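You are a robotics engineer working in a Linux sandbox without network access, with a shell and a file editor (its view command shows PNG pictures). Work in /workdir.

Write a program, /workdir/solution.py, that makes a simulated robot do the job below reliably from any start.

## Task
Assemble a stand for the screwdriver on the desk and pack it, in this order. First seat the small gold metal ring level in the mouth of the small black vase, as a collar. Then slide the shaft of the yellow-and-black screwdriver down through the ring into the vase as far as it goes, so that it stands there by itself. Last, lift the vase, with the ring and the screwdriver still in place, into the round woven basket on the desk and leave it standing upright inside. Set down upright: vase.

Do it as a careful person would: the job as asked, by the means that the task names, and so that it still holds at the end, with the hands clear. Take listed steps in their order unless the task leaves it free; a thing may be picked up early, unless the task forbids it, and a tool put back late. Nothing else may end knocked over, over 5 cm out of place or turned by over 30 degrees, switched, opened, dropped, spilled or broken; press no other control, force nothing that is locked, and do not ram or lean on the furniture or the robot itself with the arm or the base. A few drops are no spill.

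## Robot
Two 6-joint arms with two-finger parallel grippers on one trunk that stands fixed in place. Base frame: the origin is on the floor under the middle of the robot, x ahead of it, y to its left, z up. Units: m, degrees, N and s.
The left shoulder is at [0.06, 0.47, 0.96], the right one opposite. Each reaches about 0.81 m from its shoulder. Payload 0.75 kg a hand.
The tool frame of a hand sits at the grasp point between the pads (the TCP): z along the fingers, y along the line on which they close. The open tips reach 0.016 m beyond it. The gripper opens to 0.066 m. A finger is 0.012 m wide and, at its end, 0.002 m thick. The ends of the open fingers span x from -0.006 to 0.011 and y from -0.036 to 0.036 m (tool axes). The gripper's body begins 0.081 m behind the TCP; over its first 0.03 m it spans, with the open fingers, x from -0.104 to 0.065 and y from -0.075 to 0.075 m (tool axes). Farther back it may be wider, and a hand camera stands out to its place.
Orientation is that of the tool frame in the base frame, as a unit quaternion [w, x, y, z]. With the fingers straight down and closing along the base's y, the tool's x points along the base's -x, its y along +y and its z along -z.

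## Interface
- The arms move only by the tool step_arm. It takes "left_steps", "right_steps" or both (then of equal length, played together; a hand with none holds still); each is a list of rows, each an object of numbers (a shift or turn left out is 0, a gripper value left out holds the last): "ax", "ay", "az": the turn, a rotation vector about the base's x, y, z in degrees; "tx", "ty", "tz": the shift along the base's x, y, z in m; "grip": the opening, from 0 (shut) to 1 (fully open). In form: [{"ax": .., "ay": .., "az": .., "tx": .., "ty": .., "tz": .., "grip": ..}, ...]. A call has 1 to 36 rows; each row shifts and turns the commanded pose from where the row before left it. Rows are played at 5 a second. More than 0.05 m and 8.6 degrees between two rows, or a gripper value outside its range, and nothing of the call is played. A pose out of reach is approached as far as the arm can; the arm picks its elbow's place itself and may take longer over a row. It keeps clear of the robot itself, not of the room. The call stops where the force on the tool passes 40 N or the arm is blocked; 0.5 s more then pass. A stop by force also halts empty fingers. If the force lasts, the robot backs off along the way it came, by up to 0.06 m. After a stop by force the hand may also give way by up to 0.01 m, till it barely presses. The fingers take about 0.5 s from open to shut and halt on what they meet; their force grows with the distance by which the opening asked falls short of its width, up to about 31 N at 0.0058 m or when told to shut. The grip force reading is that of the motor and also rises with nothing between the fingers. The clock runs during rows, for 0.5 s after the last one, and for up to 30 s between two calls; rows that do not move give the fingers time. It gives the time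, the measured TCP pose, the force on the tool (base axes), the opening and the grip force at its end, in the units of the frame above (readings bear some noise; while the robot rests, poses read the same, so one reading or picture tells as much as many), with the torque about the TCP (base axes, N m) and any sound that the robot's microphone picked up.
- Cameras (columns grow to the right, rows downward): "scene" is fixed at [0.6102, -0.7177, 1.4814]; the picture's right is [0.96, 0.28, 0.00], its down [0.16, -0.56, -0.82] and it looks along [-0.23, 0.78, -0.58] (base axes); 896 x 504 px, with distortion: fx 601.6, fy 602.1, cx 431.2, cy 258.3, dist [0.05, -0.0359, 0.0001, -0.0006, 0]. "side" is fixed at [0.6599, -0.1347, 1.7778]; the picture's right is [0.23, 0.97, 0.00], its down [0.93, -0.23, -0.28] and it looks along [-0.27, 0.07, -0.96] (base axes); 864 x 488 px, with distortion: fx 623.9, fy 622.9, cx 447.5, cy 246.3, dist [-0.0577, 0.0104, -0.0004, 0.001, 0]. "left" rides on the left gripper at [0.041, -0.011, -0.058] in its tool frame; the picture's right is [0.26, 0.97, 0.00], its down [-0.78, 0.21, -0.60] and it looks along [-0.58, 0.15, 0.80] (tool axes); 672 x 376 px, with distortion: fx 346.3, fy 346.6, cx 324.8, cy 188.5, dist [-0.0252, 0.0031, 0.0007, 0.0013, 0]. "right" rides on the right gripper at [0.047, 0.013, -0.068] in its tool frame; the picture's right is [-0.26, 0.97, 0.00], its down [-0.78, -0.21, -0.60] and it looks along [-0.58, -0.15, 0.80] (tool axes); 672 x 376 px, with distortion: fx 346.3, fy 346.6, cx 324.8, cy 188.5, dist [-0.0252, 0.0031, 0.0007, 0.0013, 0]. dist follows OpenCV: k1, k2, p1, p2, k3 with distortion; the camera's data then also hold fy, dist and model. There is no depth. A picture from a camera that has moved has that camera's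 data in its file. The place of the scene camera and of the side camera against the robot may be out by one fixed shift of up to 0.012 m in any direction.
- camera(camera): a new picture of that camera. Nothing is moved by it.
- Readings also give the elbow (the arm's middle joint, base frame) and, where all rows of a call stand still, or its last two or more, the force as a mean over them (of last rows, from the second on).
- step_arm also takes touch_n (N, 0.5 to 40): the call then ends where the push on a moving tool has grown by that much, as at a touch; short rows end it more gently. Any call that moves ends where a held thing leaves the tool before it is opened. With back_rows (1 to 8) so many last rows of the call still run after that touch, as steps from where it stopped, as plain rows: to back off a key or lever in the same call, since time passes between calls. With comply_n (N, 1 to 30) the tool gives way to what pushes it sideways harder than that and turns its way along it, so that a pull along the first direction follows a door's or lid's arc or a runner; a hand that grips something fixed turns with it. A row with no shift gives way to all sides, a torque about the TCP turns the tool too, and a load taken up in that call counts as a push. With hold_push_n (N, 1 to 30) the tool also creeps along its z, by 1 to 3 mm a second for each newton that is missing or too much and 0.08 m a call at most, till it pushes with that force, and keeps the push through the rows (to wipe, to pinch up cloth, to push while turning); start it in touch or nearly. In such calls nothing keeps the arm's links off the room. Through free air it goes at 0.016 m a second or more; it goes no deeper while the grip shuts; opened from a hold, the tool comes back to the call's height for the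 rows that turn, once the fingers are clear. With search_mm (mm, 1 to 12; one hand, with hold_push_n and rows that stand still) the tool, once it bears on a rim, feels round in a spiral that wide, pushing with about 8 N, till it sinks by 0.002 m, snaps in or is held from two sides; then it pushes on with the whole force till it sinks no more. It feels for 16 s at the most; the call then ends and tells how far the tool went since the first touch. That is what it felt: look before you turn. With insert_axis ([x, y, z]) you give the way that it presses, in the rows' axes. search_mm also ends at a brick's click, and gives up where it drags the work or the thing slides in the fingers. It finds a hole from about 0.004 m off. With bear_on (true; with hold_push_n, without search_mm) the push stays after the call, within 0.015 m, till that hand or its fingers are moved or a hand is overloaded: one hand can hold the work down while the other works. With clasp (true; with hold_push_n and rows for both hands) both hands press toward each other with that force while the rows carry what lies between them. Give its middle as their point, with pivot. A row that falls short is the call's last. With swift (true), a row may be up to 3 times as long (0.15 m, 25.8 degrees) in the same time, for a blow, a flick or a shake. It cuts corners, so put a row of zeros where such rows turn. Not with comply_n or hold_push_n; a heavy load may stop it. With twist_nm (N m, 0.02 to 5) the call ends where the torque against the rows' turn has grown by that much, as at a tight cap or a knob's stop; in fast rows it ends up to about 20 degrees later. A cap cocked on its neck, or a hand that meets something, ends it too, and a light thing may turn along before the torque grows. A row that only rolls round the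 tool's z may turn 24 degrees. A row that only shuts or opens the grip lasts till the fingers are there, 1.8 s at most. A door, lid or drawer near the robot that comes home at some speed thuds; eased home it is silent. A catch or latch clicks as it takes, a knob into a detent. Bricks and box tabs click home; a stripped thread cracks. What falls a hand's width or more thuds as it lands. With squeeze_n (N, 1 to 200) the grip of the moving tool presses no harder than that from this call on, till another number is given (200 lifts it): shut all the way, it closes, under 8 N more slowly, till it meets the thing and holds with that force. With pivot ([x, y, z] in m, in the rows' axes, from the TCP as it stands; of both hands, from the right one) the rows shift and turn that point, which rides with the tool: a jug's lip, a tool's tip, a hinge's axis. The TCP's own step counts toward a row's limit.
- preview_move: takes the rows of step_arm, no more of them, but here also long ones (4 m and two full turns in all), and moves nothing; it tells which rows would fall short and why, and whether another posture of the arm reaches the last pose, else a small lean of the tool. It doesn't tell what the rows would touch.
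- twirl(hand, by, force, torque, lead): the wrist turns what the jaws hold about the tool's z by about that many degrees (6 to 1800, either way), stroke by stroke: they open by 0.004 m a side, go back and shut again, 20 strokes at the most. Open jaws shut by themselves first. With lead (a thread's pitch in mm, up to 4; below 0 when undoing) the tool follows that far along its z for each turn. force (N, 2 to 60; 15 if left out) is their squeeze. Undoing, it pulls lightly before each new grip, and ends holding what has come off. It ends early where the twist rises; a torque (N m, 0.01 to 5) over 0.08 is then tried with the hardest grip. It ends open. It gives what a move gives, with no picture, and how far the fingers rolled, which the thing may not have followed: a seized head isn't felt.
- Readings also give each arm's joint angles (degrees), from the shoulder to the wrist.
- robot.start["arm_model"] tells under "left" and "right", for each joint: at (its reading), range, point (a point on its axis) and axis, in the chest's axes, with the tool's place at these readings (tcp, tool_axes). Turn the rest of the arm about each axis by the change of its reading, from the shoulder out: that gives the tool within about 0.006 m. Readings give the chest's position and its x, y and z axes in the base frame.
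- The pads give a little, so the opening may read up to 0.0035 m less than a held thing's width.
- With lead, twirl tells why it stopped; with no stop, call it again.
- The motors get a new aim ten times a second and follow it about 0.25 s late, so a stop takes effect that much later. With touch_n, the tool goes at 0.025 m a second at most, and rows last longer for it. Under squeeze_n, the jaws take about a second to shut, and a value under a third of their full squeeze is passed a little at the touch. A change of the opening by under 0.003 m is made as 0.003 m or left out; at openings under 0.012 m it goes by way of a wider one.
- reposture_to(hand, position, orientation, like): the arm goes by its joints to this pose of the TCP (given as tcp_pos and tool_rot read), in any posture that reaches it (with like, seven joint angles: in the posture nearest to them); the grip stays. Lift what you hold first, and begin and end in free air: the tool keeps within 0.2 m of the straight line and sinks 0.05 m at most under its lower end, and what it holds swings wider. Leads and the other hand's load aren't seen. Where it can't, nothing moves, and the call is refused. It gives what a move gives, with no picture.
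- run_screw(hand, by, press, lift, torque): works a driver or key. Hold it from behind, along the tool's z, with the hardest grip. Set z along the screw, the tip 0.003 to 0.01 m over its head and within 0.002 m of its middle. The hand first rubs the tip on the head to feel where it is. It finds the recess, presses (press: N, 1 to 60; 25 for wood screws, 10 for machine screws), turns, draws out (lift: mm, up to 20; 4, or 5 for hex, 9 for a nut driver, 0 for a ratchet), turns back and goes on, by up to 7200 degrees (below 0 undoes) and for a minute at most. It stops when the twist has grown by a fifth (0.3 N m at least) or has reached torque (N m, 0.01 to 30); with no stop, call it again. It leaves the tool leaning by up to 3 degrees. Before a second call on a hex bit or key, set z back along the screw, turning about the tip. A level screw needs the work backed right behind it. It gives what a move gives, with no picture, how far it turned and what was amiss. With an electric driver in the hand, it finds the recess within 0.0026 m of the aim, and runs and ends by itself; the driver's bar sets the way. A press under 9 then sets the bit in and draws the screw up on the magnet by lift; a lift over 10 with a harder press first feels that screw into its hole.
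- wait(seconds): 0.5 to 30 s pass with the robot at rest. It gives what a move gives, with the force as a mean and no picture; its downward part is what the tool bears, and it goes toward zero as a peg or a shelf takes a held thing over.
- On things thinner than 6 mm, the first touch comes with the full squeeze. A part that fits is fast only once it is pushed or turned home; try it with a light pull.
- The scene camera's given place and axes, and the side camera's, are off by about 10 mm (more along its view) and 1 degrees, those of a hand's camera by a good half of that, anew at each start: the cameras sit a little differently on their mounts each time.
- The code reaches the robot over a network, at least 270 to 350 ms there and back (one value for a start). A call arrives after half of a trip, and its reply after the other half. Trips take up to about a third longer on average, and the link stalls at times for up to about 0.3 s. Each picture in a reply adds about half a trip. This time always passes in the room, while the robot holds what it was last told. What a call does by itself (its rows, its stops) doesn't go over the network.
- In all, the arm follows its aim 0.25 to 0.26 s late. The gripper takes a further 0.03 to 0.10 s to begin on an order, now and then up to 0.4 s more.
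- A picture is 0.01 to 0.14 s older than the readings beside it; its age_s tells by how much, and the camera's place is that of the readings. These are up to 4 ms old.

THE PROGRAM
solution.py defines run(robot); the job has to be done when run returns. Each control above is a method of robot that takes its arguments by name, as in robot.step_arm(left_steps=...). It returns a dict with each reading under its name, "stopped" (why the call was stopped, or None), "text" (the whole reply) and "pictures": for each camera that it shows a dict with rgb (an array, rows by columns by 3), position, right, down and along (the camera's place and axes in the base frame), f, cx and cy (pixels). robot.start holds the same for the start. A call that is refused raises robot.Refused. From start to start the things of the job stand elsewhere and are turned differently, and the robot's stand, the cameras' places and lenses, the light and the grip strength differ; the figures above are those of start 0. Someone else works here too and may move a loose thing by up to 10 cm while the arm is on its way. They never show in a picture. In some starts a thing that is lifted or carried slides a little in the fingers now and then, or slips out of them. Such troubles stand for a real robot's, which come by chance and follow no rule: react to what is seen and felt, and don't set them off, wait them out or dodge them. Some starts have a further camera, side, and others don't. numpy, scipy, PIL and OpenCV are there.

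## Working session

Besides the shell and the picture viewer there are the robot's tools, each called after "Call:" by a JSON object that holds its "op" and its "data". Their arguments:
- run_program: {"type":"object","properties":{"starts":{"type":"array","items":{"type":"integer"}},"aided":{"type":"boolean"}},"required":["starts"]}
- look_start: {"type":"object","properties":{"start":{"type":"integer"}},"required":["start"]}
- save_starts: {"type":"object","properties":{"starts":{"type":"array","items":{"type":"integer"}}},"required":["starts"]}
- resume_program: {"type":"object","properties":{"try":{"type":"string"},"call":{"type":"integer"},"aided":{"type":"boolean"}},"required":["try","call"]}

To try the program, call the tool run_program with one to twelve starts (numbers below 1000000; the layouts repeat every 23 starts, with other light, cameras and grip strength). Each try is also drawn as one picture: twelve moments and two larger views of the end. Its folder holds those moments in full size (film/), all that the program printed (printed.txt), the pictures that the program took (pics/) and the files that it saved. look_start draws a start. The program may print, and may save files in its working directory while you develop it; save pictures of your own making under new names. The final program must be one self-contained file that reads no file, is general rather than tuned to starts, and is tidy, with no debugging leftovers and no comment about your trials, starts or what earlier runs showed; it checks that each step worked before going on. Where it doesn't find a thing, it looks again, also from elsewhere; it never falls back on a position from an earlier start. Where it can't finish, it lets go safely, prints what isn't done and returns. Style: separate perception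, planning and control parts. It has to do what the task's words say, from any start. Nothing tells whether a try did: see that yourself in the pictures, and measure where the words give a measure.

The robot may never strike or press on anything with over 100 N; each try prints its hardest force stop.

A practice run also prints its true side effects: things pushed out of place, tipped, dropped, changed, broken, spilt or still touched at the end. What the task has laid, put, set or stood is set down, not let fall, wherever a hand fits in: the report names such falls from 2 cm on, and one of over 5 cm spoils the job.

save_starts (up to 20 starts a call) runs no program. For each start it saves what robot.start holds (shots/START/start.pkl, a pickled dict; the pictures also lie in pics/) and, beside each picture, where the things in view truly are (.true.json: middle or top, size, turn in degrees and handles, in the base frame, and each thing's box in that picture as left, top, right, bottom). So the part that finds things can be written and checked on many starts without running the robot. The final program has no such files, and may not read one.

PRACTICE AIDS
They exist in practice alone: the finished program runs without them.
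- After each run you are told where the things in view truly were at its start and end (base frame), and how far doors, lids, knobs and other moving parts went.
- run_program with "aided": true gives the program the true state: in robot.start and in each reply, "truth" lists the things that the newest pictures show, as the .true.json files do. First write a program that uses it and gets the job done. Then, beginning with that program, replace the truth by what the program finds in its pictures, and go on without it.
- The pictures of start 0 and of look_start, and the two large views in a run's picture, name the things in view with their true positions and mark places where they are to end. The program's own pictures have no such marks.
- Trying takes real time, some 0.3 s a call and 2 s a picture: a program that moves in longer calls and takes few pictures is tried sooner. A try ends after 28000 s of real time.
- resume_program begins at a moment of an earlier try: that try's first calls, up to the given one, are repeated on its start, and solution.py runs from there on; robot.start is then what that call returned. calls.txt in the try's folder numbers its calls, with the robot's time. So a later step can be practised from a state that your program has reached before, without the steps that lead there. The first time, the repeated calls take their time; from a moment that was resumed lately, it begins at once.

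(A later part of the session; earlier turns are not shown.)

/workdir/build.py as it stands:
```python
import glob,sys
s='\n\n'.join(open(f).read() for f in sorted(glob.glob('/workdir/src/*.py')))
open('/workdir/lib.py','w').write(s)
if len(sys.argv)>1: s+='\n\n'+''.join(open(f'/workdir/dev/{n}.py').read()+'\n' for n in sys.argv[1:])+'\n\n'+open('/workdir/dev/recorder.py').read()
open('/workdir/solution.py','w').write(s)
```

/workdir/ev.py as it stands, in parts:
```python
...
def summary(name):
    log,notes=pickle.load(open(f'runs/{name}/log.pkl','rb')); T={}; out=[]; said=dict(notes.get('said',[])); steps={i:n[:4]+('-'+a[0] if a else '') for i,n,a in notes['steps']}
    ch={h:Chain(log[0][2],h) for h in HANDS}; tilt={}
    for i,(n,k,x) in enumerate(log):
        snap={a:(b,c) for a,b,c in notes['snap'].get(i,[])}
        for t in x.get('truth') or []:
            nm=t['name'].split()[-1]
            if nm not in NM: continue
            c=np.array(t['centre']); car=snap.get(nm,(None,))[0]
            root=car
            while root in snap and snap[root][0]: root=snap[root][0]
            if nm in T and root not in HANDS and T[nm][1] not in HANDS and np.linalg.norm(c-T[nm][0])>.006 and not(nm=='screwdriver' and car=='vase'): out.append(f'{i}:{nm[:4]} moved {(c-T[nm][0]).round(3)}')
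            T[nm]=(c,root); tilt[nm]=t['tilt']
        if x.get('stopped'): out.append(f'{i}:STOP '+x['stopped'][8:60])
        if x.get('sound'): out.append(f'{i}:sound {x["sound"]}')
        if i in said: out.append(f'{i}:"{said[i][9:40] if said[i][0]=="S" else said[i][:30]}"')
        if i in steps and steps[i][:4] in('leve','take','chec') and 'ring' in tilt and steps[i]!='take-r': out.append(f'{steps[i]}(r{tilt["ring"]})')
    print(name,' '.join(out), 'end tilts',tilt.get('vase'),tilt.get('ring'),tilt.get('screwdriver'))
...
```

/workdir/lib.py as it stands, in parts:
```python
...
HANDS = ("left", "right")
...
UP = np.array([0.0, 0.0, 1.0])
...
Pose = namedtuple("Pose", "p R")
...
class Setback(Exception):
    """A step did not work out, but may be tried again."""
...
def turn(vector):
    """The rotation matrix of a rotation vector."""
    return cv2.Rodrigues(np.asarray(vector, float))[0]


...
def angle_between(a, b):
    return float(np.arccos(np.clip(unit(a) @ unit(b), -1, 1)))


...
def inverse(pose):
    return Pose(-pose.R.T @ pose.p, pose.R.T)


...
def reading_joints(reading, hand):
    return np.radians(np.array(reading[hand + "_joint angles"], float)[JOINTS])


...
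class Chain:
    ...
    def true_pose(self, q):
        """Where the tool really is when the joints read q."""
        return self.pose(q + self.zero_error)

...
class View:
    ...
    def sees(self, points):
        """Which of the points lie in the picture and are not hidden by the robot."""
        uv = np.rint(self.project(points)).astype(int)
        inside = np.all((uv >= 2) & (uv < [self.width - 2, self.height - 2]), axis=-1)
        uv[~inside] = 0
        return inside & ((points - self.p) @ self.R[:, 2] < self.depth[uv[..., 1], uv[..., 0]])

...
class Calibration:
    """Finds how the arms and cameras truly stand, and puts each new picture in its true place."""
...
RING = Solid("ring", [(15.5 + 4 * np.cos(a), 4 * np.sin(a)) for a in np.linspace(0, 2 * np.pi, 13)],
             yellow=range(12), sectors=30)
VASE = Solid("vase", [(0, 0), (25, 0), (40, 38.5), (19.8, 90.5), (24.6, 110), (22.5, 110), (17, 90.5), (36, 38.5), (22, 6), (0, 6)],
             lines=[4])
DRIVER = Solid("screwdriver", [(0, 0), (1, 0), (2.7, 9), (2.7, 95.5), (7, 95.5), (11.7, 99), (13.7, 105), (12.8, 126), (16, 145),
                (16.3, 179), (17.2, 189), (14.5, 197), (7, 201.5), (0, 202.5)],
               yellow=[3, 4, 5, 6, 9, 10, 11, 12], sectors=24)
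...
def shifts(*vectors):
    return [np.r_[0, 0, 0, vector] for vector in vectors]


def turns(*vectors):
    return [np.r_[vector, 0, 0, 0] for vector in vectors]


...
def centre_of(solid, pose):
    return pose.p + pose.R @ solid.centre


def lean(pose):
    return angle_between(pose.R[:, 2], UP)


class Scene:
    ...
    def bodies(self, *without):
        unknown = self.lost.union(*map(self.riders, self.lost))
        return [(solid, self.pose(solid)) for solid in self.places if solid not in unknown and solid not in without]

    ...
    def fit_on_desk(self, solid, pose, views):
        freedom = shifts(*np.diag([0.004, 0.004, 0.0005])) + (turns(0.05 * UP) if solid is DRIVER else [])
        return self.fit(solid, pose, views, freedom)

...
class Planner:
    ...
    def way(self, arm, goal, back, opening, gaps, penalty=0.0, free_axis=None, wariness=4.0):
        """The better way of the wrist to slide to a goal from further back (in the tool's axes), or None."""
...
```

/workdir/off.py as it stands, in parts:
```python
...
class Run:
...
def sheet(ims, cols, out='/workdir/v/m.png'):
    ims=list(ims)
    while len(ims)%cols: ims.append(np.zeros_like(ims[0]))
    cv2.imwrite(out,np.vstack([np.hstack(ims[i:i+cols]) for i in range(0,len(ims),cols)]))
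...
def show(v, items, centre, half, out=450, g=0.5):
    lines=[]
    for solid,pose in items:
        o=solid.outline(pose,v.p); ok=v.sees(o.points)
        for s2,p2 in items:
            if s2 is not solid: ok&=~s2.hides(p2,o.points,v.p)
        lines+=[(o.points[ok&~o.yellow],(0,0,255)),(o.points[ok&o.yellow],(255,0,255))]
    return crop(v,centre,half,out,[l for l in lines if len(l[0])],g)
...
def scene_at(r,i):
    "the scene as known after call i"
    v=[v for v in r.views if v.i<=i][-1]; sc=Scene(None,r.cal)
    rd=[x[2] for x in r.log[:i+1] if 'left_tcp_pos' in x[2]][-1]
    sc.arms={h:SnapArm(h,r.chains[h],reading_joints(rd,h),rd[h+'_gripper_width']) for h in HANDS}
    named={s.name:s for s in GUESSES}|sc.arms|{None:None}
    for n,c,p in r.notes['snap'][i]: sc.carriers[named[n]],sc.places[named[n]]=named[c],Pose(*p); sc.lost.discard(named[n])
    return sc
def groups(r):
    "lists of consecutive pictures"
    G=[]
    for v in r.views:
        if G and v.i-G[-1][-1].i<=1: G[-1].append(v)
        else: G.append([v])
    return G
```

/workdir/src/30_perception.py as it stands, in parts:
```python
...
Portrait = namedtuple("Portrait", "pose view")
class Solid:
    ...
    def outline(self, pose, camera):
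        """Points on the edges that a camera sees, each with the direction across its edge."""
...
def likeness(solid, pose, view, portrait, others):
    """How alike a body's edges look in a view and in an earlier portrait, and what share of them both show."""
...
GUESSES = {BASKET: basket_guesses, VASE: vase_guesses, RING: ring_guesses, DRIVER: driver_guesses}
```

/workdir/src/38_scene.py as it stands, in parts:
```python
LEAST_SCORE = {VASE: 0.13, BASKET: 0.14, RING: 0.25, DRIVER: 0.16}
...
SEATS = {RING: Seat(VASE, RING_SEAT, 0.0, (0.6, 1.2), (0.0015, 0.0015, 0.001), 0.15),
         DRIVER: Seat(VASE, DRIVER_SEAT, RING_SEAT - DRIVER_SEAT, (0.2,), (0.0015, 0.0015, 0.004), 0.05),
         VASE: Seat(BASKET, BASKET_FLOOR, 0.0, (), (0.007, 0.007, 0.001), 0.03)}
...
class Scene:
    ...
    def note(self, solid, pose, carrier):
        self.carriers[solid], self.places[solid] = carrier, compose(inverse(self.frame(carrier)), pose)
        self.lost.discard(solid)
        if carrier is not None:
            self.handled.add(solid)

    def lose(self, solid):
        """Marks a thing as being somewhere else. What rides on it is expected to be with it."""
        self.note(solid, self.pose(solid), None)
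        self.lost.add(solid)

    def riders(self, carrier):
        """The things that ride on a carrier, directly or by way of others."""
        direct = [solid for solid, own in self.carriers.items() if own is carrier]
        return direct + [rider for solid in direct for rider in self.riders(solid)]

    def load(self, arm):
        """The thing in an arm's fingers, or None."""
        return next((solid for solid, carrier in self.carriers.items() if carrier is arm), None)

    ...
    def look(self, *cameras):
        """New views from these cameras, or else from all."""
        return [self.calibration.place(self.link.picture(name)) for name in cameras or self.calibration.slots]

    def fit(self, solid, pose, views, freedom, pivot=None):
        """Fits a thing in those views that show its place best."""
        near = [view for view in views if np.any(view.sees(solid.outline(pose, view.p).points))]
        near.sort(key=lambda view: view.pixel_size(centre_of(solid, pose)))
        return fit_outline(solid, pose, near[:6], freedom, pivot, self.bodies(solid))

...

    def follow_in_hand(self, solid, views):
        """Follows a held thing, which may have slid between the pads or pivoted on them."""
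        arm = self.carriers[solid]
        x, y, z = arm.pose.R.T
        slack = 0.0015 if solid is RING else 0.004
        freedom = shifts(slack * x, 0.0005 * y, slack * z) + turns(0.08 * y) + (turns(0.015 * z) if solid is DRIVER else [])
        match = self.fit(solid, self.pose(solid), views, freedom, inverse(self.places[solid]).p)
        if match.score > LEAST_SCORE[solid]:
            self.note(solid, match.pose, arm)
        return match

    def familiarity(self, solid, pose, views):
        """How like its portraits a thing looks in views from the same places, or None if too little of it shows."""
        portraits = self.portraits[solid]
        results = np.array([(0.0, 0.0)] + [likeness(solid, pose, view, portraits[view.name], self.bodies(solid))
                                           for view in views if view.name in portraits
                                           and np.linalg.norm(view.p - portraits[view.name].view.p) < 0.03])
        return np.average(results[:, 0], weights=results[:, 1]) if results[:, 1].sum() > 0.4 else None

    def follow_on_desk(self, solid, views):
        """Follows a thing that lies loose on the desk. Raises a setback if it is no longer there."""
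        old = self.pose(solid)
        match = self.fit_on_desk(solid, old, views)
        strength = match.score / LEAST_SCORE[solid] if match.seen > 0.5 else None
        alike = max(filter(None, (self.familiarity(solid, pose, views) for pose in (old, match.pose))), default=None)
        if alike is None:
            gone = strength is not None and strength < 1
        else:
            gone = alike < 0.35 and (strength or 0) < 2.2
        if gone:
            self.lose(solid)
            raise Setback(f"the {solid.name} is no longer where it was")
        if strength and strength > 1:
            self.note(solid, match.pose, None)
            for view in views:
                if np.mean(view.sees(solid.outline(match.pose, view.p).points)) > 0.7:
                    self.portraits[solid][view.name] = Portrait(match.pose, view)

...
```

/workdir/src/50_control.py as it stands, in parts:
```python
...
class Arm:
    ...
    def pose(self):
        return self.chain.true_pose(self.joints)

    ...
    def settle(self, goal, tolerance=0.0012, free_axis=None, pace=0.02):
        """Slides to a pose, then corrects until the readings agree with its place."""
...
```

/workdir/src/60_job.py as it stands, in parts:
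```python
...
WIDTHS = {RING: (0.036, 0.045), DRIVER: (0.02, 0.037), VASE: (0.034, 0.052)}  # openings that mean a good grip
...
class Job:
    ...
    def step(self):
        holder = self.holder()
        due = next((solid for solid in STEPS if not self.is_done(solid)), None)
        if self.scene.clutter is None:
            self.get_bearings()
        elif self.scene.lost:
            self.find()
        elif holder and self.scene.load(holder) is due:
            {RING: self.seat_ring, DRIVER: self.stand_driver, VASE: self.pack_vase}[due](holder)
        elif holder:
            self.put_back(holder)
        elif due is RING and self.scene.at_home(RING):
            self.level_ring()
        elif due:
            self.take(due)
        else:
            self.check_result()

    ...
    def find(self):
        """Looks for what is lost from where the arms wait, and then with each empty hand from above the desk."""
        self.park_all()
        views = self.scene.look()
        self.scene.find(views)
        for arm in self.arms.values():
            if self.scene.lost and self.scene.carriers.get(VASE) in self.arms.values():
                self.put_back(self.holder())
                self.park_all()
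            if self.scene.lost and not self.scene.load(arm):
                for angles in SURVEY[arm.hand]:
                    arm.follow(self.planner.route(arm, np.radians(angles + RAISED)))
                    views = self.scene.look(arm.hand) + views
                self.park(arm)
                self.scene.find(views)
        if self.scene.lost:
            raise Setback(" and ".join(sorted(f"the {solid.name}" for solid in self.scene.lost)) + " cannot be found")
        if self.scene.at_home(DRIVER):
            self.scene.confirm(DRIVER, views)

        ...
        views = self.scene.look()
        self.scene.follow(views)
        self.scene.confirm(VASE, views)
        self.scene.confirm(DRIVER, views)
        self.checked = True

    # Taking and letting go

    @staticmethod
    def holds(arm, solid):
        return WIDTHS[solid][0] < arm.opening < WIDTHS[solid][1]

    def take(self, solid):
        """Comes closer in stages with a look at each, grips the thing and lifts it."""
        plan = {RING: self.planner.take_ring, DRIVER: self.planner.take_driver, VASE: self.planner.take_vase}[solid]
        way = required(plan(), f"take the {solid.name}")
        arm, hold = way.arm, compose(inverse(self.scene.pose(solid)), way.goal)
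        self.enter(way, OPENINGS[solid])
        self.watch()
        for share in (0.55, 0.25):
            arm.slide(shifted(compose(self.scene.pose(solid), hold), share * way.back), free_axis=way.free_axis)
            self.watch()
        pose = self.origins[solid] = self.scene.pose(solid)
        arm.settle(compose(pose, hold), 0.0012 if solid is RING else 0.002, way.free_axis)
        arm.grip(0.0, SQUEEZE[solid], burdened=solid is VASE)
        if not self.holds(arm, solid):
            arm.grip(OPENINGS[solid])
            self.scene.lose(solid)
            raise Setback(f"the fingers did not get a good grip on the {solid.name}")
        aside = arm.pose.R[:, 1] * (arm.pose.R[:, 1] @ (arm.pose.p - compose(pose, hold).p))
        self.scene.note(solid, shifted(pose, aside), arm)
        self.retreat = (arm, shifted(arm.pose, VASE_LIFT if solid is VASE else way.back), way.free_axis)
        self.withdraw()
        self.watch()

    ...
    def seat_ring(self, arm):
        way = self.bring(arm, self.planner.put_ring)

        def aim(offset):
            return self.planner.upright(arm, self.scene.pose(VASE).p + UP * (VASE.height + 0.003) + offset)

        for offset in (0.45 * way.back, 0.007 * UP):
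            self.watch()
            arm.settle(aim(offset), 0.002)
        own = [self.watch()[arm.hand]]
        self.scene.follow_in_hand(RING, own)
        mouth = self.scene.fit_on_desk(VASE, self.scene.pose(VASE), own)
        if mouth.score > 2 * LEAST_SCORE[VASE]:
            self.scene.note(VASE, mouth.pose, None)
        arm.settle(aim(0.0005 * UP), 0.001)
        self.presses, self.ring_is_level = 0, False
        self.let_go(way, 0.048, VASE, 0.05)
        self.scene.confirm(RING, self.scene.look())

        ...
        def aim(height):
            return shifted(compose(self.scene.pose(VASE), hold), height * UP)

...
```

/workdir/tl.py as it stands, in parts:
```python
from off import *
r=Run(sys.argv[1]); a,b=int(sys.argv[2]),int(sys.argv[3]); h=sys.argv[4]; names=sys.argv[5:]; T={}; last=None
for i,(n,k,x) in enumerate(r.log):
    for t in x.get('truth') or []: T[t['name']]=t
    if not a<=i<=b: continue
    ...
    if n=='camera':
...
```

```bash
cd /workdir && sed -n 140,278p src/30_perception.py; cat > t17.py <<'E'
from off import *
r=Run(sys.argv[1]); i=int(sys.argv[2]); solid={s.name[0]:s for s in GUESSES}[sys.argv[3]]
G=[g for g in groups(r) if g[-1].i<=i]; sc=scene_at(r,G[-1][0].i-1); pose=sc.pose(solid); ims=[]
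m=sc.fit_on_desk(solid,pose,G[-1]); print('fit',m.score,m.seen,(m.pose.p-pose.p).round(4))
for v in G[-1]:
    mm=sc.fit_on_desk(solid,pose,[v]); print(v.name,'alone %.2f %.2f'%(mm.score,mm.seen),'vis %.2f'%np.mean(v.sees(solid.outline(pose,v.p).points)),end=' ')
    for g in G[-2:-6:-1]:
        for u in g:
            if u.name==v.name and np.linalg.norm(u.p-v.p)<.03: print(u.i,np.round(likeness(solid,pose,v,Portrait(pose,u),sc.bodies(solid)),2),end=' ')
    print(); ims.append(show(v,[(solid,pose)],centre_of(solid,pose),.11,300))
for g in G[-2:-4:-1]: ims+=[show(v,[(solid,pose)],centre_of(solid,pose),.11,300) for v in g]
sheet(ims,len(G[-1]))
E
python3 t17.py 029_start41 111 v; python3 t17.py 029_start23 115 v
```

```text
                shown &= ~other.hides(place, whole.points, view.p)
            if shown.sum() >= 8:
                part = Outline(*(field[shown] for field in whole))
                arms = part.points - pose.p - pose.R @ pivot
                strengths.append(edge_strengths(view, part, offsets))
                levers.append(np.hstack([np.cross(arms, part.across), part.across]) @ freedom.T)
                weights.append(part.lengths / (0.0005 + view.pixel_size(pose.p)))
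                seen += part.lengths.sum() / whole.lengths.sum()
        if not strengths:
            return Match(pose, 0.0, 0.0)
        strengths, levers, weights = np.vstack(strengths), np.vstack(levers), np.concatenate(weights)
        weights /= weights.sum()

        tries = scope * chance.normal(size=(600, len(freedom))) * chance.uniform(0, 1.6, (600, 1))
        places = np.clip(np.rint(tries @ levers.T / (offsets[1] - offsets[0])) + 20, 0, 40).astype(int)
        merit = strengths[np.arange(len(weights)), places] @ weights - 0.004 * np.sum((amounts + tries) ** 2, axis=1)
        step = tries[merit.argmax()]
        for _ in range(6):
            pull = strengths ** 2 * np.exp(-0.5 * ((offsets - (levers @ step)[:, None]) / (span / 8)) ** 2)
            trust = 60 * weights * pull.sum(1) / (pull.sum(1) + 0.5) / (span / 8) ** 2
            wanted = pull @ offsets / (pull.sum(1) + 1e-9)
            step = np.linalg.solve(levers.T * trust @ levers + np.eye(len(step)), levers.T @ (trust * wanted) - amounts)
        amounts = amounts + step
        motion = amounts @ freedom
        R = turn(motion[:3]) @ start.R
        pose = Pose(start.p + (start.R - R) @ pivot + motion[3:], R)
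        on_edge = np.abs(offsets - (levers @ step)[:, None]) < 0.0008
        score = weights @ ((strengths * on_edge).max(1) - np.median(strengths, axis=1))
    return Match(pose, float(score), seen)


def likeness(solid, pose, view, portrait, others):
    """How alike a body's edges look in a view and in an earlier portrait, and what share of them both show."""
    outline = solid.outline(pose, view.p)
    spots = outline.points[:, None] + 1.2 * view.pixel_size(pose.p) * np.arange(-3, 4)[:, None] * outline.across[:, None]
    shift = portrait.pose.p - pose.p
    shown = view.sees(outline.points) & portrait.view.sees(outline.points + shift)
    for other, place in others:
        shown &= ~other.hides(place, outline.points, view.p)
    if shown.sum() < 8:
        return 0.0, 0.0
    now = np.diff(sample(view.colours, view.project(spots[shown])), axis=1)
    then = np.diff(sample(portrait.view.colours, portrait.view.project(spots[shown] + shift)), axis=1)
    both, power, former = (np.sum(pair, axis=(1, 2)) for pair in (now * then, now ** 2, then ** 2))
    weights = outline.lengths[shown] * former / (former + 0.02) + 1e-9
    return (np.average(both / np.sqrt((power + 0.002) * (former + 0.002)), weights=weights),
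            outline.lengths[shown].sum() / outline.lengths.sum())


def shifts(*vectors):
    return [np.r_[0, 0, 0, vector] for vector in vectors]


def turns(*vectors):
    return [np.r_[vector, 0, 0, 0] for vector in vectors]


CELL = 0.002


def overhead(views, z):
    """Brightness and yellowness over the level plane at height z, averaged over the views."""
    grid = desk_grid(CELL, z)
    total, count = np.zeros(grid.shape[:2] + (2,), np.float32), np.zeros(grid.shape[:2] + (1,), np.float32)
    for view in views:
        shown = view.sees(grid)
        if shown.sum() > 500:
            colours = sample(view.colours, view.project(grid))[..., [1, 3]]
            total[shown] += colours[shown] - np.median(colours[shown], axis=0)
            count[shown] += 1
    return grid, total / (count + 0.3)


def band_mean(image, inner, outer):
    """The mean of an overhead image between two radii round each cell."""
    steps = CELL * np.arange(-int(outer / CELL), int(outer / CELL) + 1)
    distance = np.hypot(*np.meshgrid(steps, steps))
    kernel = ((distance >= inner) & (distance <= outer)).astype(np.float32)
    return cv2.filter2D(image, -1, kernel / kernel.sum())


def peaks(merit, count):
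    """The cells of the highest local maxima within the hands' reach."""
    x, y, _ = np.moveaxis(desk_grid(CELL), -1, 0)
    in_reach = (x > 0.23) & (x < 0.74) & (np.abs(y) < 0.36)
    tops = np.argwhere((merit == ndimage.maximum_filter(merit, 15)) & (merit > 0) & in_reach)
    return [tuple(top) for top in tops[np.argsort(-merit[tuple(tops.T)])[:count]]]


def standing(point, z=DESK_Z):
    return Pose(np.array([point[0], point[1], z]), np.eye(3))


def lying_driver(tip, yaw):
    """The screwdriver at rest on the desk, pointing along a heading."""
    return Pose(np.array([tip[0], tip[1], DESK_Z + 0.006]), frame_about(0.055 * UP - heading(yaw)))


def ring_guesses(views):
    grid, image = overhead(views, DESK_Z + 0.005)
    yellow = image[..., 1]
    merit = band_mean(yellow, 0.013, 0.019) - np.maximum(band_mean(yellow, 0, 0.008), band_mean(yellow, 0.024, 0.032))
    return [(merit[cell], standing(grid[cell], DESK_Z - RING.base)) for cell in peaks(merit, 3)]


def vase_guesses(views):
    """The mouth shows as a dark spot, or as a yellow one once the ring or the handle is in it."""
    grid, image = overhead(views, DESK_Z + VASE.height - 0.004)
    dark = band_mean(image[..., 0], 0.024, 0.034) - band_mean(image[..., 0], 0, 0.015)
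    yellow = band_mean(image[..., 1], 0.01, 0.02) - band_mean(image[..., 1], 0.026, 0.036)
    return [(merit[cell], standing(grid[cell])) for merit in (dark, yellow) for cell in peaks(merit, 4)]


def basket_guesses(views):
    grid, image = overhead(views, DESK_Z + BASKET.height)
    pale = image[..., 1] + 0.2 * image[..., 0]
    merit = band_mean(pale, 0.05, 0.072) - band_mean(pale, 0.078, 0.095)
    return [(merit[cell], standing(grid[cell])) for cell in peaks(merit, 3)]


def driver_guesses(views):
    """The handle shows as two yellow spots with a dull stretch between them."""
    grid, image = overhead(views, DESK_Z + 0.02)
    spots = band_mean(image[..., 1], 0, 0.009)
    yaws = np.radians(np.arange(0, 180, 7.5))

    def at(along, aside, yaw):
        return np.roll(spots, np.rint(-(turn(UP * yaw) @ [along, aside, 0])[:2] / CELL).astype(int), (0, 1))

    merits = np.array([np.minimum(at(0.04, 0, yaw), at(-0.04, 0, yaw))
                       - np.maximum(spots, (at(0, 0.03, yaw) + at(0, -0.03, yaw)) / 2) for yaw in yaws])
    best, found = merits.max(0), []
    for cell in peaks(best, 3):
        for yaw in yaws[merits[(slice(None),) + cell].argmax()] + np.array([0, np.pi]):
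            found.append((best[cell], lying_driver(grid[cell] + 0.151 * heading(yaw), yaw)))
    return found


GUESSES = {BASKET: basket_guesses, VASE: vase_guesses, RING: ring_guesses, DRIVER: driver_guesses}
fit 0.18970315391071238 1.4826248552076557 [-0.0008  0.0003 -0.0001]
scene alone 0.00 0.00 vis 0.00 102 [0. 0.] 95 [0. 0.] 90 [0. 0.] 77 [0. 0.] 
right alone 0.00 0.00 vis 0.00 
left alone 0.17 0.55 vis 0.61 
side alone 0.18 0.88 vis 1.00 105 [0.87 0.22] 98 [0.88 0.22] 93 [0.9 0.4] 80 [0.88 0.13] 
fit 0.2023628568613211 1.8017928888948118 [-0.0006  0.0021 -0.0001]
scene alone 0.30 0.11 vis 0.13 106 [0.97 0.12] 95 [0.82 0.12] 90 [0.89 0.12] 77 [0.64 0.12] 
right alone 0.00 0.00 vis 0.00 
left alone 0.19 0.95 vis 1.00 
side alone 0.19 0.68 vis 0.93 109 [0.99 0.11] 98 [0.9  0.13] 93 [0.72 0.44] 80 [0.24 0.16] 
```

View /workdir/v/m.png

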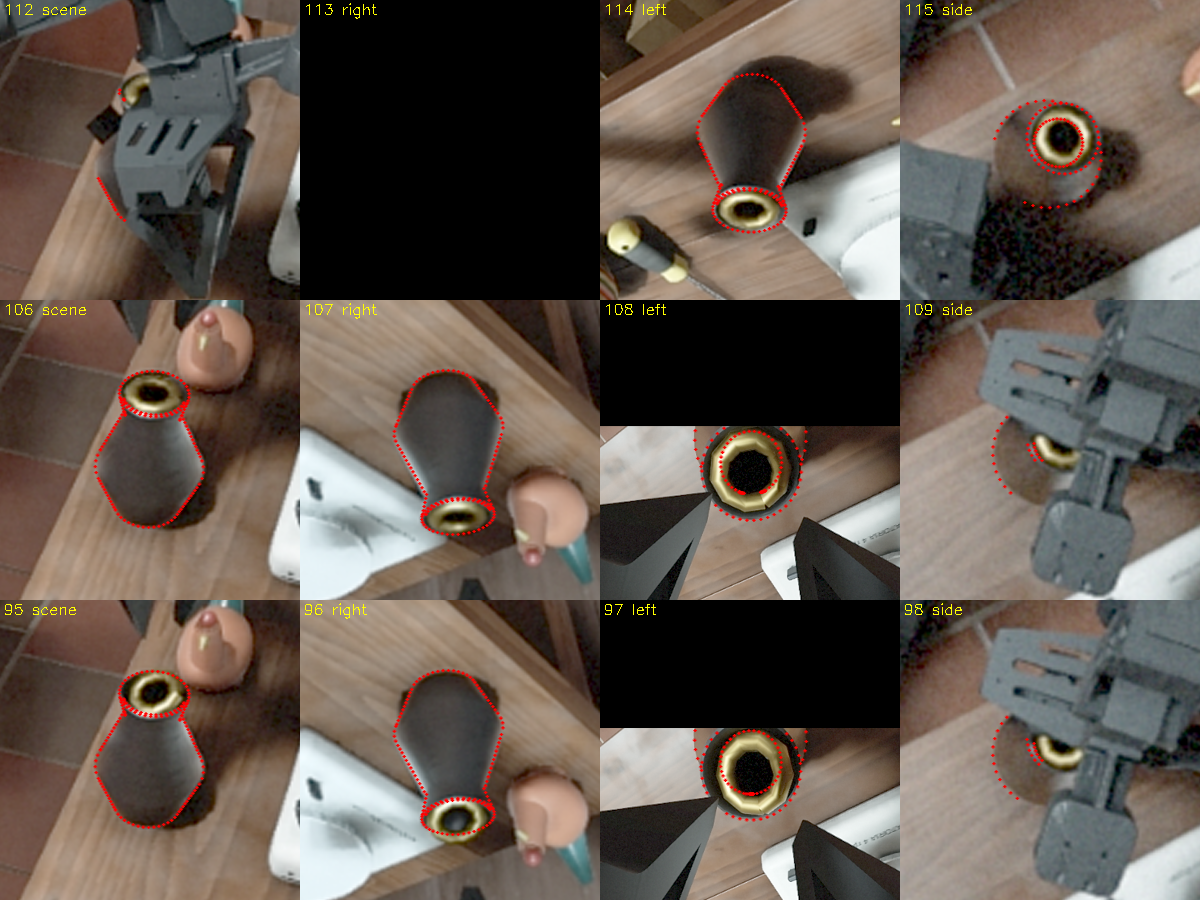

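```bash
cd /workdir && python3 - <<'E'
s=open('ev.py').read()
s=s.replace("tilt={}\n","tilt={}; H={}; cal=Calibration(ch,list(log[0][2]['pictures']))\n    for h in HANDS: ch[h].zero_error=notes['cal'][cal.slots[h]][6:]\n")
s=s.replace("            T[nm]=(c,root)","""            if car in HANDS and n!='camera':
                P=ch[car].true_pose(reading_joints(x,car)); loc=(c-P.p)@P.R
                if nm in H and np.linalg.norm(loc-H[nm])>.0045: out.append(f'{i}:{nm[:4]} slid {(loc-H[nm]).round(3)}')
                H[nm]=loc
            elif car not in HANDS: H.pop(nm,None)
            if nm=='vase' and t['tilt']>2 and root not in HANDS: out.append(f'{i}:vase tilt {t["tilt"]}')
            T[nm]=(c,root)""")
open('ev.py','w').write(s)
E
python3 ev.py 029 019_start6 019_start0 | cut -c1-420; for r in 24 30 31 35 41; do python3 tl.py 029_start$r 76 90 left ring | grep step | tail -5 | cut -c1-110; echo; done
```

```text
029_start23 88:ring moved [-0.011 -0.006 -0.003] 88:vase moved [-0.006 -0.004  0.002] 88:vase tilt 6 89:ring moved [ 0.012  0.006 -0.002] 89:vase moved [ 0.006  0.004 -0.002] leve(r27) take-s(r1) 115:"the vase is no longer where it " take-s(r1) 144:scre slid [-0.005 -0.012  0.001] take-v(r1) chec(r1) 216:"Done: the vase stands in the b" end tilts 0 1 87
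029_start24 leve(r23) take-s(r2) 129:scre slid [-0.006 -0.002 -0.001] take-v(r2) chec(r2) 199:"Done: the vase stands in the b" end tilts 0 2 86
029_start30 94:vase tilt 3 leve(r10) take-s(r1) 134:scre slid [ 0.005 -0.002  0.005] take-v(r1) chec(r1) 203:"Done: the vase stands in the b" end tilts 0 1 98
029_start31 89:ring moved [-0.002  0.    -0.006] leve(r9) 109:"the ring is not level yet." leve(r7) take-s(r2) 149:scre slid [-0.011 -0.002 -0.002] take-v(r2) 207:vase slid [ 0.002 -0.004 -0.001] chec(r2) 225:"Done: the vase stands in the b" end tilts 0 2 88
029_start35 82:ring moved [ 0.002  0.    -0.006] leve(r8) 105:"the ring is not level yet." leve(r1) take-s(r1) 126:scre moved [ 0.054 -0.026  0.   ] 127:scre moved [ 0.026 -0.011  0.   ] 130:"the screwdriver is no longer wh" take-s(r1) take-v(r1) chec(r1) 226:"Done: the vase stands in the b" end tilts 0 1 90
029_start41 88:ring moved [ 0.     0.    -0.008] leve(r1) take-s(r0) 111:"the vase is no longer where it " take-s(r0) 123:scre moved [0.052 0.025 0.   ] 127:"the screwdriver is no longer wh" take-s(r0) take-v(r0) chec(r0) 227:"Done: the vase stands in the b" end tilts 0 0 78
019_start6 90:ring moved [ 0.006  0.006 -0.003] 90:vase tilt 4 91:ring moved [-0.006 -0.006 -0.002] leve(r17) take-s(r3) 118:scre moved [-0.055  0.059  0.001] 122:"the screwdriver is no longer wh" take-s(r3) take-v(r3) chec(r3) 225:"Done: the vase stands in the b" end tilts 0 3 89
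019_start0 83:ring moved [-0.002 -0.003 -0.005] leve(r16) take-s(r2) 124:scre slid [ 0.001 -0.01   0.008] take-v(r2) chec(r2) 195:"Done: the vase stands in the b" end tilts 0 2 85
85 step 2 t147 [0.3751 0.1763 0.9282] w0.0403 F [-4  4 13]   ring[0.371,0.179,0.916]2
86 step 2 t149 [0.3749 0.1765 0.928 ] w0.0403 F [ 5 -5 24]   
87 step 2 t150 [0.3745 0.1764 0.9277] w0.0403 F [-3  5 19]   
88 step 2 t151 [0.3739 0.1753 0.9277] w0.0483 F [-2  2 18]   ring[0.369,0.177,0.911]26
89 step 5 t153 [0.3706 0.1792 0.9697] w0.0483 F [ -1   1 -10]   ring[0.371,0.181,0.91]22

82 step 2 t141 [0.3666 0.1761 0.9331] w0.0406 F [-3  3 -6]   ring[0.37,0.18,0.92]1
87 step 2 t144 [0.3666 0.1761 0.9287] w0.0406 F [ 1 -1  5]   ring[0.37,0.18,0.916]0
88 step 2 t146 [0.3668 0.1763 0.9277] w0.0406 F [ 4 -6 13]   ring[0.37,0.18,0.915]1
89 step 2 t147 [0.3673 0.1769 0.9277] w0.0406 F [ 4 -6 14]   
90 step 2 t148 [0.3667 0.1764 0.9277] w0.0406 F [ 8 -9 16]   

86 step 2 t154 [0.3806 0.1306 0.9279] w0.0401 F [ 8 -7 15]   
87 step 2 t156 [0.3806 0.1306 0.9279] w0.0401 F [ 7 -4 16]   
88 step 2 t157 [0.3805 0.1307 0.9282] w0.0401 F [ 12 -10  18]   
89 step 2 t158 [0.3785 0.1307 0.927 ] w0.0481 F [ 3 -3 13]   ring[0.369,0.129,0.909]10
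90 step 5 t160 [0.3686 0.1411 0.9708] w0.0481 F [ 0  1 -9]   ring[0.37,0.13,0.909]9

80 step 2 t140 [0.4227 0.1299 0.9294] w0.0403 F [ 17 -14  -1]   ring[0.419,0.129,0.916]0
81 step 2 t141 [0.4217 0.1296 0.9283] w0.0403 F [ 16 -14   1]   ring[0.418,0.13,0.915]0
82 step 2 t143 [0.4214 0.1299 0.9286] w0.0484 F [ 15 -12   0]   ring[0.42,0.13,0.909]8
83 step 5 t145 [0.4164 0.137  0.9779] w0.0484 F [ 0 -1 -8]   
88 step 6 t149 [0.4218 0.1288 0.9809] w0.0294 F [-17  14  -6]   

85 step 2 t147 [0.4223 0.1774 0.929 ] w0.0404 F [ 6 -3 20]   ring[0.42,0.18,0.916]1
86 step 2 t148 [0.422  0.178  0.9288] w0.0404 F [ 3 -1 23]   
87 step 2 t149 [0.4225 0.1776 0.9293] w0.0404 F [ 6 -3 24]   
88 step 2 t151 [0.4222 0.1779 0.9292] w0.0484 F [-1  0 -1]   ring[0.42,0.18,0.908]1
89 step 5 t153 [0.412  0.1849 0.9654] w0.0484 F [ 2  0 -8]   
```

```bash
cd /workdir && python3 - <<'E'
p='/workdir/src/38_scene.py'; s=open(p).read()
a=s.index('    def follow_in_hand'); b=s.index('    def familiarity')
s=s[:a]+'''    def follow_in_hand(self, solid, views):
        """Follows a held thing, which may have slid between the pads or pivoted on them."""
        arm, old = self.carriers[solid], self.pose(solid)
        x, y, z = arm.pose.R.T
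        slack, pivot = 0.0015 if solid is RING else 0.004, inverse(self.places[solid]).p
        freedom = shifts(slack * x, 0.0005 * y, slack * z) + turns(0.08 * y) + (turns(0.015 * z) if solid is DRIVER else [])
        match = self.fit(solid, old, views, freedom, pivot)
        if match.seen > 0.3 and match.score < 1.5 * LEAST_SCORE[solid]:
            slides = [np.zeros(3)] + [3 * slack * side for side in (x, -x, z)]
            starts = [Pose(arm.pose.p + slide - R @ pivot, R) for slide in slides
                      for R in (turn(angle * y) @ old.R for angle in (0, -0.3, 0.3, -0.6, 0.6, -0.9, 0.9))]
            other = max((self.fit(solid, start, views, freedom, pivot) for start in starts), key=lambda one: one.score)
            if other.score > 1.4 * max(match.score, LEAST_SCORE[solid]) and other.seen > 0.7 * match.seen:
                match = other
        if match.score > LEAST_SCORE[solid]:
            self.note(solid, match.pose, arm)

    def shows(self, solid, views):
        """Whether a thing is plainly seen where it is taken to be."""
        match = self.fit(solid, self.pose(solid), views, shifts(*np.diag([0.002, 0.002, 0.001])))
        return match.seen > 0.4 and match.score > 1.5 * LEAST_SCORE[solid]

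'''+s[b:]
s=s.replace('''        if gone:
            self.lose(solid)''','''        if gone and not any(self.shows(rider, views) for rider in self.riders(solid)):
            self.lose(solid)''')
open(p,'w').write(s)

p='/workdir/src/60_job.py'; s=open(p).read()
s=s.replace("arm.settle(aim(0.0005 * UP), 0.001)","arm.settle(aim(0.003 * UP), 0.001)").replace("(0.45 * way.back, 0.007 * UP)","(0.45 * way.back, 0.009 * UP)")
s=s.replace('''        holder = self.holder()
        if holder and not self.holds(holder, self.scene.load(holder)):
            self.scene.lose(self.scene.load(holder))
''','''        if self.load_is_gone():
            self.scene.lose(self.scene.load(self.holder()))
''')
s=s.replace('''        holder = self.holder()
        if holder and not self.holds(holder, self.scene.load(holder)):
            raise Setback(f"the {self.scene.load(holder).name} is no longer held")
''','''        if self.load_is_gone():
            raise Setback(f"the {self.scene.load(self.holder()).name} is no longer held")
''')
s=s.replace('''    @staticmethod
    def holds(arm, solid):
        return WIDTHS[solid][0] < arm.opening < WIDTHS[solid][1]
''','''    def load_is_gone(self):
        holder = self.holder()
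        return holder is not None and holder.opening < 0.5 * WIDTHS[self.scene.load(holder)][0]
''')
s=s.replace("        if not self.holds(arm, solid):\n","        if not WIDTHS[solid][0] < arm.opening < WIDTHS[solid][1]:\n")
s=s.replace('''        views = self.scene.look()
        self.scene.find(views)
        for arm in self.arms.values():
''','''        views = self.scene.look()
        self.scene.find(views)
        for solid in self.scene.lost & self.scene.handled:
            self.scene.doubt(SEATS[solid].home, views)
        for arm in self.arms.values():
''')
open(p,'w').write(s)
E
cat > t18.py <<'E'
from off import *
import time
for name in sys.argv[1:]:
    r=Run(name); out=name
    for g in groups(r):
        i=g[0].i-1
        if i not in r.notes['snap'] or len(r.notes['snap'][i])<4: continue
        sc=scene_at(r,i)
        for s,c in sc.carriers.items():
            if isinstance(c,SnapArm):
                x,y,z=c.pose.R.T; slack=.0015 if s is RING else .004
                m=sc.fit(s,sc.pose(s),g,shifts(slack*x,.0005*y,slack*z)+turns(.08*y),inverse(sc.places[s]).p)
                out+=f' {s.name[0]}{m.score/LEAST_SCORE[s]:.1f}/{m.seen:.1f}'
    print(out)
E
python3 build.py; python3 t18.py 029_start23 029_start24 029_start30 029_start41
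```

```text
029_start23 r2.4/2.2 r2.2/2.3 r2.4/2.3 r2.4/2.2 s2.3/2.6 s2.3/3.0 s2.3/3.0 s2.2/3.2 s2.3/2.6 v2.3/1.9 v2.4/2.1 v2.4/2.0
029_start24 r2.2/2.2 r2.3/2.2 r2.3/2.2 r2.4/2.1 s2.2/2.5 s2.4/2.7 s2.4/2.7 s2.3/2.9 s2.4/2.3 v2.6/1.7 v2.4/2.0 v2.4/1.8
029_start30 r2.7/1.4 r2.2/2.4 r2.3/2.3 r2.3/2.2 s1.8/2.6 s1.9/2.8 s2.1/2.8 s2.0/2.9 s2.4/2.2 v2.6/1.4 v2.2/2.3 v2.2/2.1
029_start41 r2.2/2.3 r2.2/2.2 r2.3/2.2 r2.3/2.3 s2.3/3.1 s1.9/3.2 s2.0/3.3 s2.0/3.3 s2.1/2.8 v2.9/2.0 v2.3/2.6 v2.3/2.2
```

```bash
cd /workdir && python3 - <<'E'
p='/workdir/src/60_job.py'; s=open(p).read()
s=s.replace('''        for solid in self.scene.lost & self.scene.handled:
            self.scene.doubt(SEATS[solid].home, views)
''','''        if self.scene.lost:
            self.scene.lose_all()
            self.scene.find(views)
''')
open(p,'w').write(s)
p='/workdir/src/38_scene.py'; s=open(p).read()
s=s.replace('''    def riders(self, carrier):''','''    def lose_all(self):
        """Doubts the places of all that lies loose on the desk."""
        self.lost.update(solid for solid, carrier in self.carriers.items() if carrier is None)

    def riders(self, carrier):''')
s=s.replace("match.score < 1.5 * LEAST_SCORE[solid]:\n            slides","match.score < 1.7 * LEAST_SCORE[solid]:\n            slides")
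open(p,'w').write(s)
E
cat > t19.py <<'E'
import os; os.environ['OMP_NUM_THREADS']=os.environ['OPENBLAS_NUM_THREADS']='1'
from off import *
import time
def job(name):
    r=Run(name); out=[]; rng=np.random.default_rng(len(name)+int(name[-2:]))
    for g in groups(r):
        i=g[0].i-1
        if i not in r.notes['snap'] or len(r.notes['snap'][i])<4: continue
        sc=scene_at(r,i)
        for s,c in list(sc.carriers.items()):
            if isinstance(c,SnapArm):
                sc.follow_in_hand(s,g); true=sc.pose(s); x,y,z=c.pose.R.T
                a=rng.uniform(-.7,.7)*rng.choice([.4,1]); d=rng.uniform(.003,.009 if s is RING else .022); w=rng.uniform(0,6.28)
                dv=-d*(np.cos(w)*x+abs(np.sin(w))*z*(.3 if s is DRIVER else 1)); R=turn(a*y)
                sc.note(s,Pose(c.pose.p+R@(true.p-c.pose.p)+dv,R@true.R),c); t=time.time(); sc.follow_in_hand(s,g); e=sc.pose(s)
                err=np.linalg.norm(e.p-true.p)*1000; ae=np.degrees(angle_between(e.R[:,2],true.R[:,2]))
                out.append(f'{s.name[0]}{np.degrees(a):.0f}°{d*1000:.0f}>'+('ok' if err<2 and ae<5 else f'{err:.0f}mm{ae:.0f}°')+('*%.0fs'%(time.time()-t) if time.time()-t>1.5 else ''))
    return name[-2:]+' '+' '.join(out)
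if __name__=='__main__':
    from multiprocessing import Pool
    print('\n'.join(Pool(2).map(job,sys.argv[1:],1)))
E
python3 build.py; python3 t19.py 029_start23 029_start24 029_start30 029_start41 029_start31 029_start35
```

```text
23 r-16°4>ok r-1°8>ok r13°9>ok r14°8>ok s12°20>ok s-9°21>ok*2s s-6°15>ok s18°3>ok*2s s7°15>ok v3°12>ok v-9°6>2mm4° v36°3>45mm23°*2s
24 r-13°9>ok r-13°3>1mm6° r13°8>2mm4° r-27°9>9mm24° s-40°4>ok*2s s2°5>ok s-11°9>ok s-8°21>ok*2s s-9°16>11mm3° v8°10>ok v6°12>ok v-35°8>45mm26°
30 r36°4>4mm20° r28°5>ok r3°7>ok r12°5>ok s8°21>3mm1°*2s s21°6>ok*2s s7°6>ok s-12°19>6mm2°*2s s-9°20>32mm11° v9°22>20mm7° v2°16>8mm0°*2s v-6°9>5mm7°
41 r4°6>ok r4°9>5mm7° r-16°9>ok r-1°4>ok s39°12>ok*2s s9°4>ok s12°18>4mm1° s-10°18>7mm2° s3°22>ok v-6°12>5mm6° v14°11>3mm0°*2s v-28°8>ok*2s
31 r22°8>3mm4° r-13°9>3mm6° r23°6>ok r14°7>2mm4° s-2°14>9mm3° s11°15>ok s-5°20>ok s-24°12>ok*3s s-28°17>ok*2s v-14°10>ok v-10°12>5mm7° v5°11>ok
35 r13°5>ok r14°4>ok r9°7>ok r-0°8>ok s7°4>ok s-9°9>ok s28°6>ok*2s s-1°13>ok*2s s-36°15>ok*2s v10°22>ok*2s v7°8>ok v1°12>ok
```

```bash
cd /workdir && python3 - <<'E'
p='/workdir/src/38_scene.py'; s=open(p).read()
a=s.index('    def follow_in_hand'); b=s.index('    def shows')
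s=s[:a]+'''    def follow_in_hand(self, solid, views):
        """Follows a held thing, which may have slid between the pads or pivoted on them."""
        arm, old = self.carriers[solid], self.pose(solid)
        x, y, z = arm.pose.R.T
        slack, pivot = 0.0015 if solid is RING else 0.004, inverse(self.places[solid]).p
        freedom = shifts(slack * x, 0.0005 * y, slack * z) + turns(0.08 * y) + (turns(0.015 * z) if solid is DRIVER else [])

        def fit(pose):
            return self.fit(solid, pose, views, freedom, pivot)

        match = fit(old)
        slides = [np.zeros(3)] + [3 * slack * side for side in (x, -x, z)]
        turned = [turn(angle * y) @ old.R for angle in np.arange(-0.75, 0.8, 0.25)]
        others = [fit(Pose(arm.pose.p + slide - R @ pivot, R)) for slide in slides for R in turned]
        other = fit(max(others, key=lambda one: one.score).pose)
        if other.score > 1.12 * match.score and other.seen > 0.7 * match.seen:
            match = other
        if match.score > LEAST_SCORE[solid]:
            self.note(solid, match.pose, arm)

'''+s[b:]
open(p,'w').write(s)
s=open('/workdir/t19.py').read()
s=s.replace("sc.follow_in_hand(s,g); true=sc.pose(s);","o=sc.pose(s); sc.follow_in_hand(s,g); true=sc.pose(s); j=np.linalg.norm(o.p-true.p); out.append('JUMP%.0f'%(j*1000)) if j>.004 else 0;").replace(">1.5",">4")
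open('/workdir/t19.py','w').write(s)
E
python3 build.py; python3 t19.py 029_start23 029_start24 029_start30 029_start41 029_start31 029_start35
```

```text
23 r-16°4>ok r-1°8>ok r13°9>ok r14°8>ok s12°20>ok s-9°21>ok s-6°15>ok s18°3>ok s7°15>ok v3°12>ok v-9°6>2mm4° v36°3>43mm22°
24 r-13°9>ok r-13°3>1mm6° r13°8>2mm4° r-27°9>ok s-40°4>ok s2°5>ok s-11°9>ok s-8°21>ok s-9°16>ok v8°10>ok v6°12>ok JUMP8 v-35°8>ok
30 r36°4>ok r28°5>ok r3°7>ok r12°5>ok s8°21>2mm1° JUMP7 s21°6>ok s7°6>ok JUMP6 s-12°19>ok JUMP5 s-9°20>ok v9°22>41mm26° v2°16>ok v-6°9>5mm7°
41 r4°6>ok r4°9>ok r-16°9>ok r-1°4>ok s39°12>ok s9°4>ok s12°18>4mm1° s-10°18>7mm2° s3°22>ok v-6°12>5mm6° v14°11>3mm0° JUMP5 v-28°8>ok
31 r22°8>3mm4° r-13°9>ok r23°6>ok r14°7>2mm4° JUMP4 s-2°14>9mm3° s11°15>ok s-5°20>ok s-24°12>ok s-28°17>ok v-14°10>ok v-10°12>5mm7° v5°11>ok
35 r13°5>ok r14°4>ok r9°7>ok r-0°8>ok s7°4>ok JUMP7 s-9°9>ok s28°6>ok s-1°13>ok JUMP9 s-36°15>ok v10°22>ok v7°8>ok v1°12>ok
```

```bash
cd /workdir && cat > t20.py <<'E'
import os; os.environ['OMP_NUM_THREADS']=os.environ['OPENBLAS_NUM_THREADS']='1'
from off import *
def job(name):
    r=Run(name); out=[]
    for g in groups(r):
        i=g[0].i-1
        if i not in r.notes['snap'] or len(r.notes['snap'][i])<4: continue
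        sc=scene_at(r,i)
        for s,c in list(sc.carriers.items()):
            if isinstance(c,SnapArm) and s is not RING:
                t=[t for n,t in g[-1].T.items() if n.endswith(s.name)][0]
                o=sc.pose(s); old=scene_at(r,g[-1].i).pose(s); sc.follow_in_hand(s,g); e=sc.pose(s)
                f=lambda p:str(np.rint((centre_of(s,p)-t['centre'])*1000).astype(int)).replace('  ',' ')+'%.0f'%(np.degrees(lean(p))-(abs(90-t['tilt']) if s is DRIVER and lean(p)<1 else t['tilt'] if s is VASE else 90))
                out.append(f'{i}{s.name[0]} {f(old)}'+(f'>{f(e)}' if np.linalg.norm(e.p-old.p)>.002 else ''))
    return name[-2:]+' '+' '.join(out)
if __name__=='__main__':
    from multiprocessing import Pool
    print('\n'.join(Pool(2).map(job,sys.argv[1:],1)))
E
python3 t20.py 029_start23 029_start24 029_start30 029_start41 029_start31 029_start35
```

```text
23 139s [-6 -8 -4]-4 145s [ 7 -5 5]-4 152s [ 7 -4 4]-4 157s [ 6 -3 4]-4 164s [ 5 -4 4]-4 193v [ 2 -5 1]2 198v [-2 -6 -1]1 203v [-3 -5 0]0
24 124s [-2 -2 -4]-3 130s [6 0 4]-4 136s [6 1 3]-4 141s [6 0 5]-3 146s [6 0 6]-3 175v [ 1 -1 0]-1 181v [ 1 -1 1]-1 186v [ 1 -3 -1]1
30 129s [-6 -3 -4]-3 134s [1 0 6]-2 139s [2 0 7]-4 144s [2 0 6]-4>[0 0 6]-2 149s [-1 -1 6]-3 180v [-2 0 -2]-1 185v [-3 0 -1]-0 190v [-3 0 -1]-0
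41 153s [-3 -2 -5]-4 158s [-2 -6 5]-2 163s [-2 -6 6]-2 168s [-1 -6 7]-3 173s [-1 -7 6]-2 203v [ 1 -1 1]-0 209v [-1 -1 1]-0 214v [-2 -4 -3]1
31 144s [ 5 2 -6]-3 149s [13 4 3]-2 155s [13 4 3]-4 164s [13 4 1]-4 172s [14 4 2]-4 202v [ 8 1 -2]1 207v [ 7 3 -1]-1 212v [8 3 0]0
35 154s [-3 -2 -4]-3 159s [1 4 4]0 164s [1 6 6]-4 169s [0 7 6]-4 174s [0 3 6]-2 203v [2 0 1]-0 208v [ 1 0 -1]-1 213v [ 0 -1 -1]-0
```

```bash
cd /workdir && python3 build.py log
```

```text
(no output)
```

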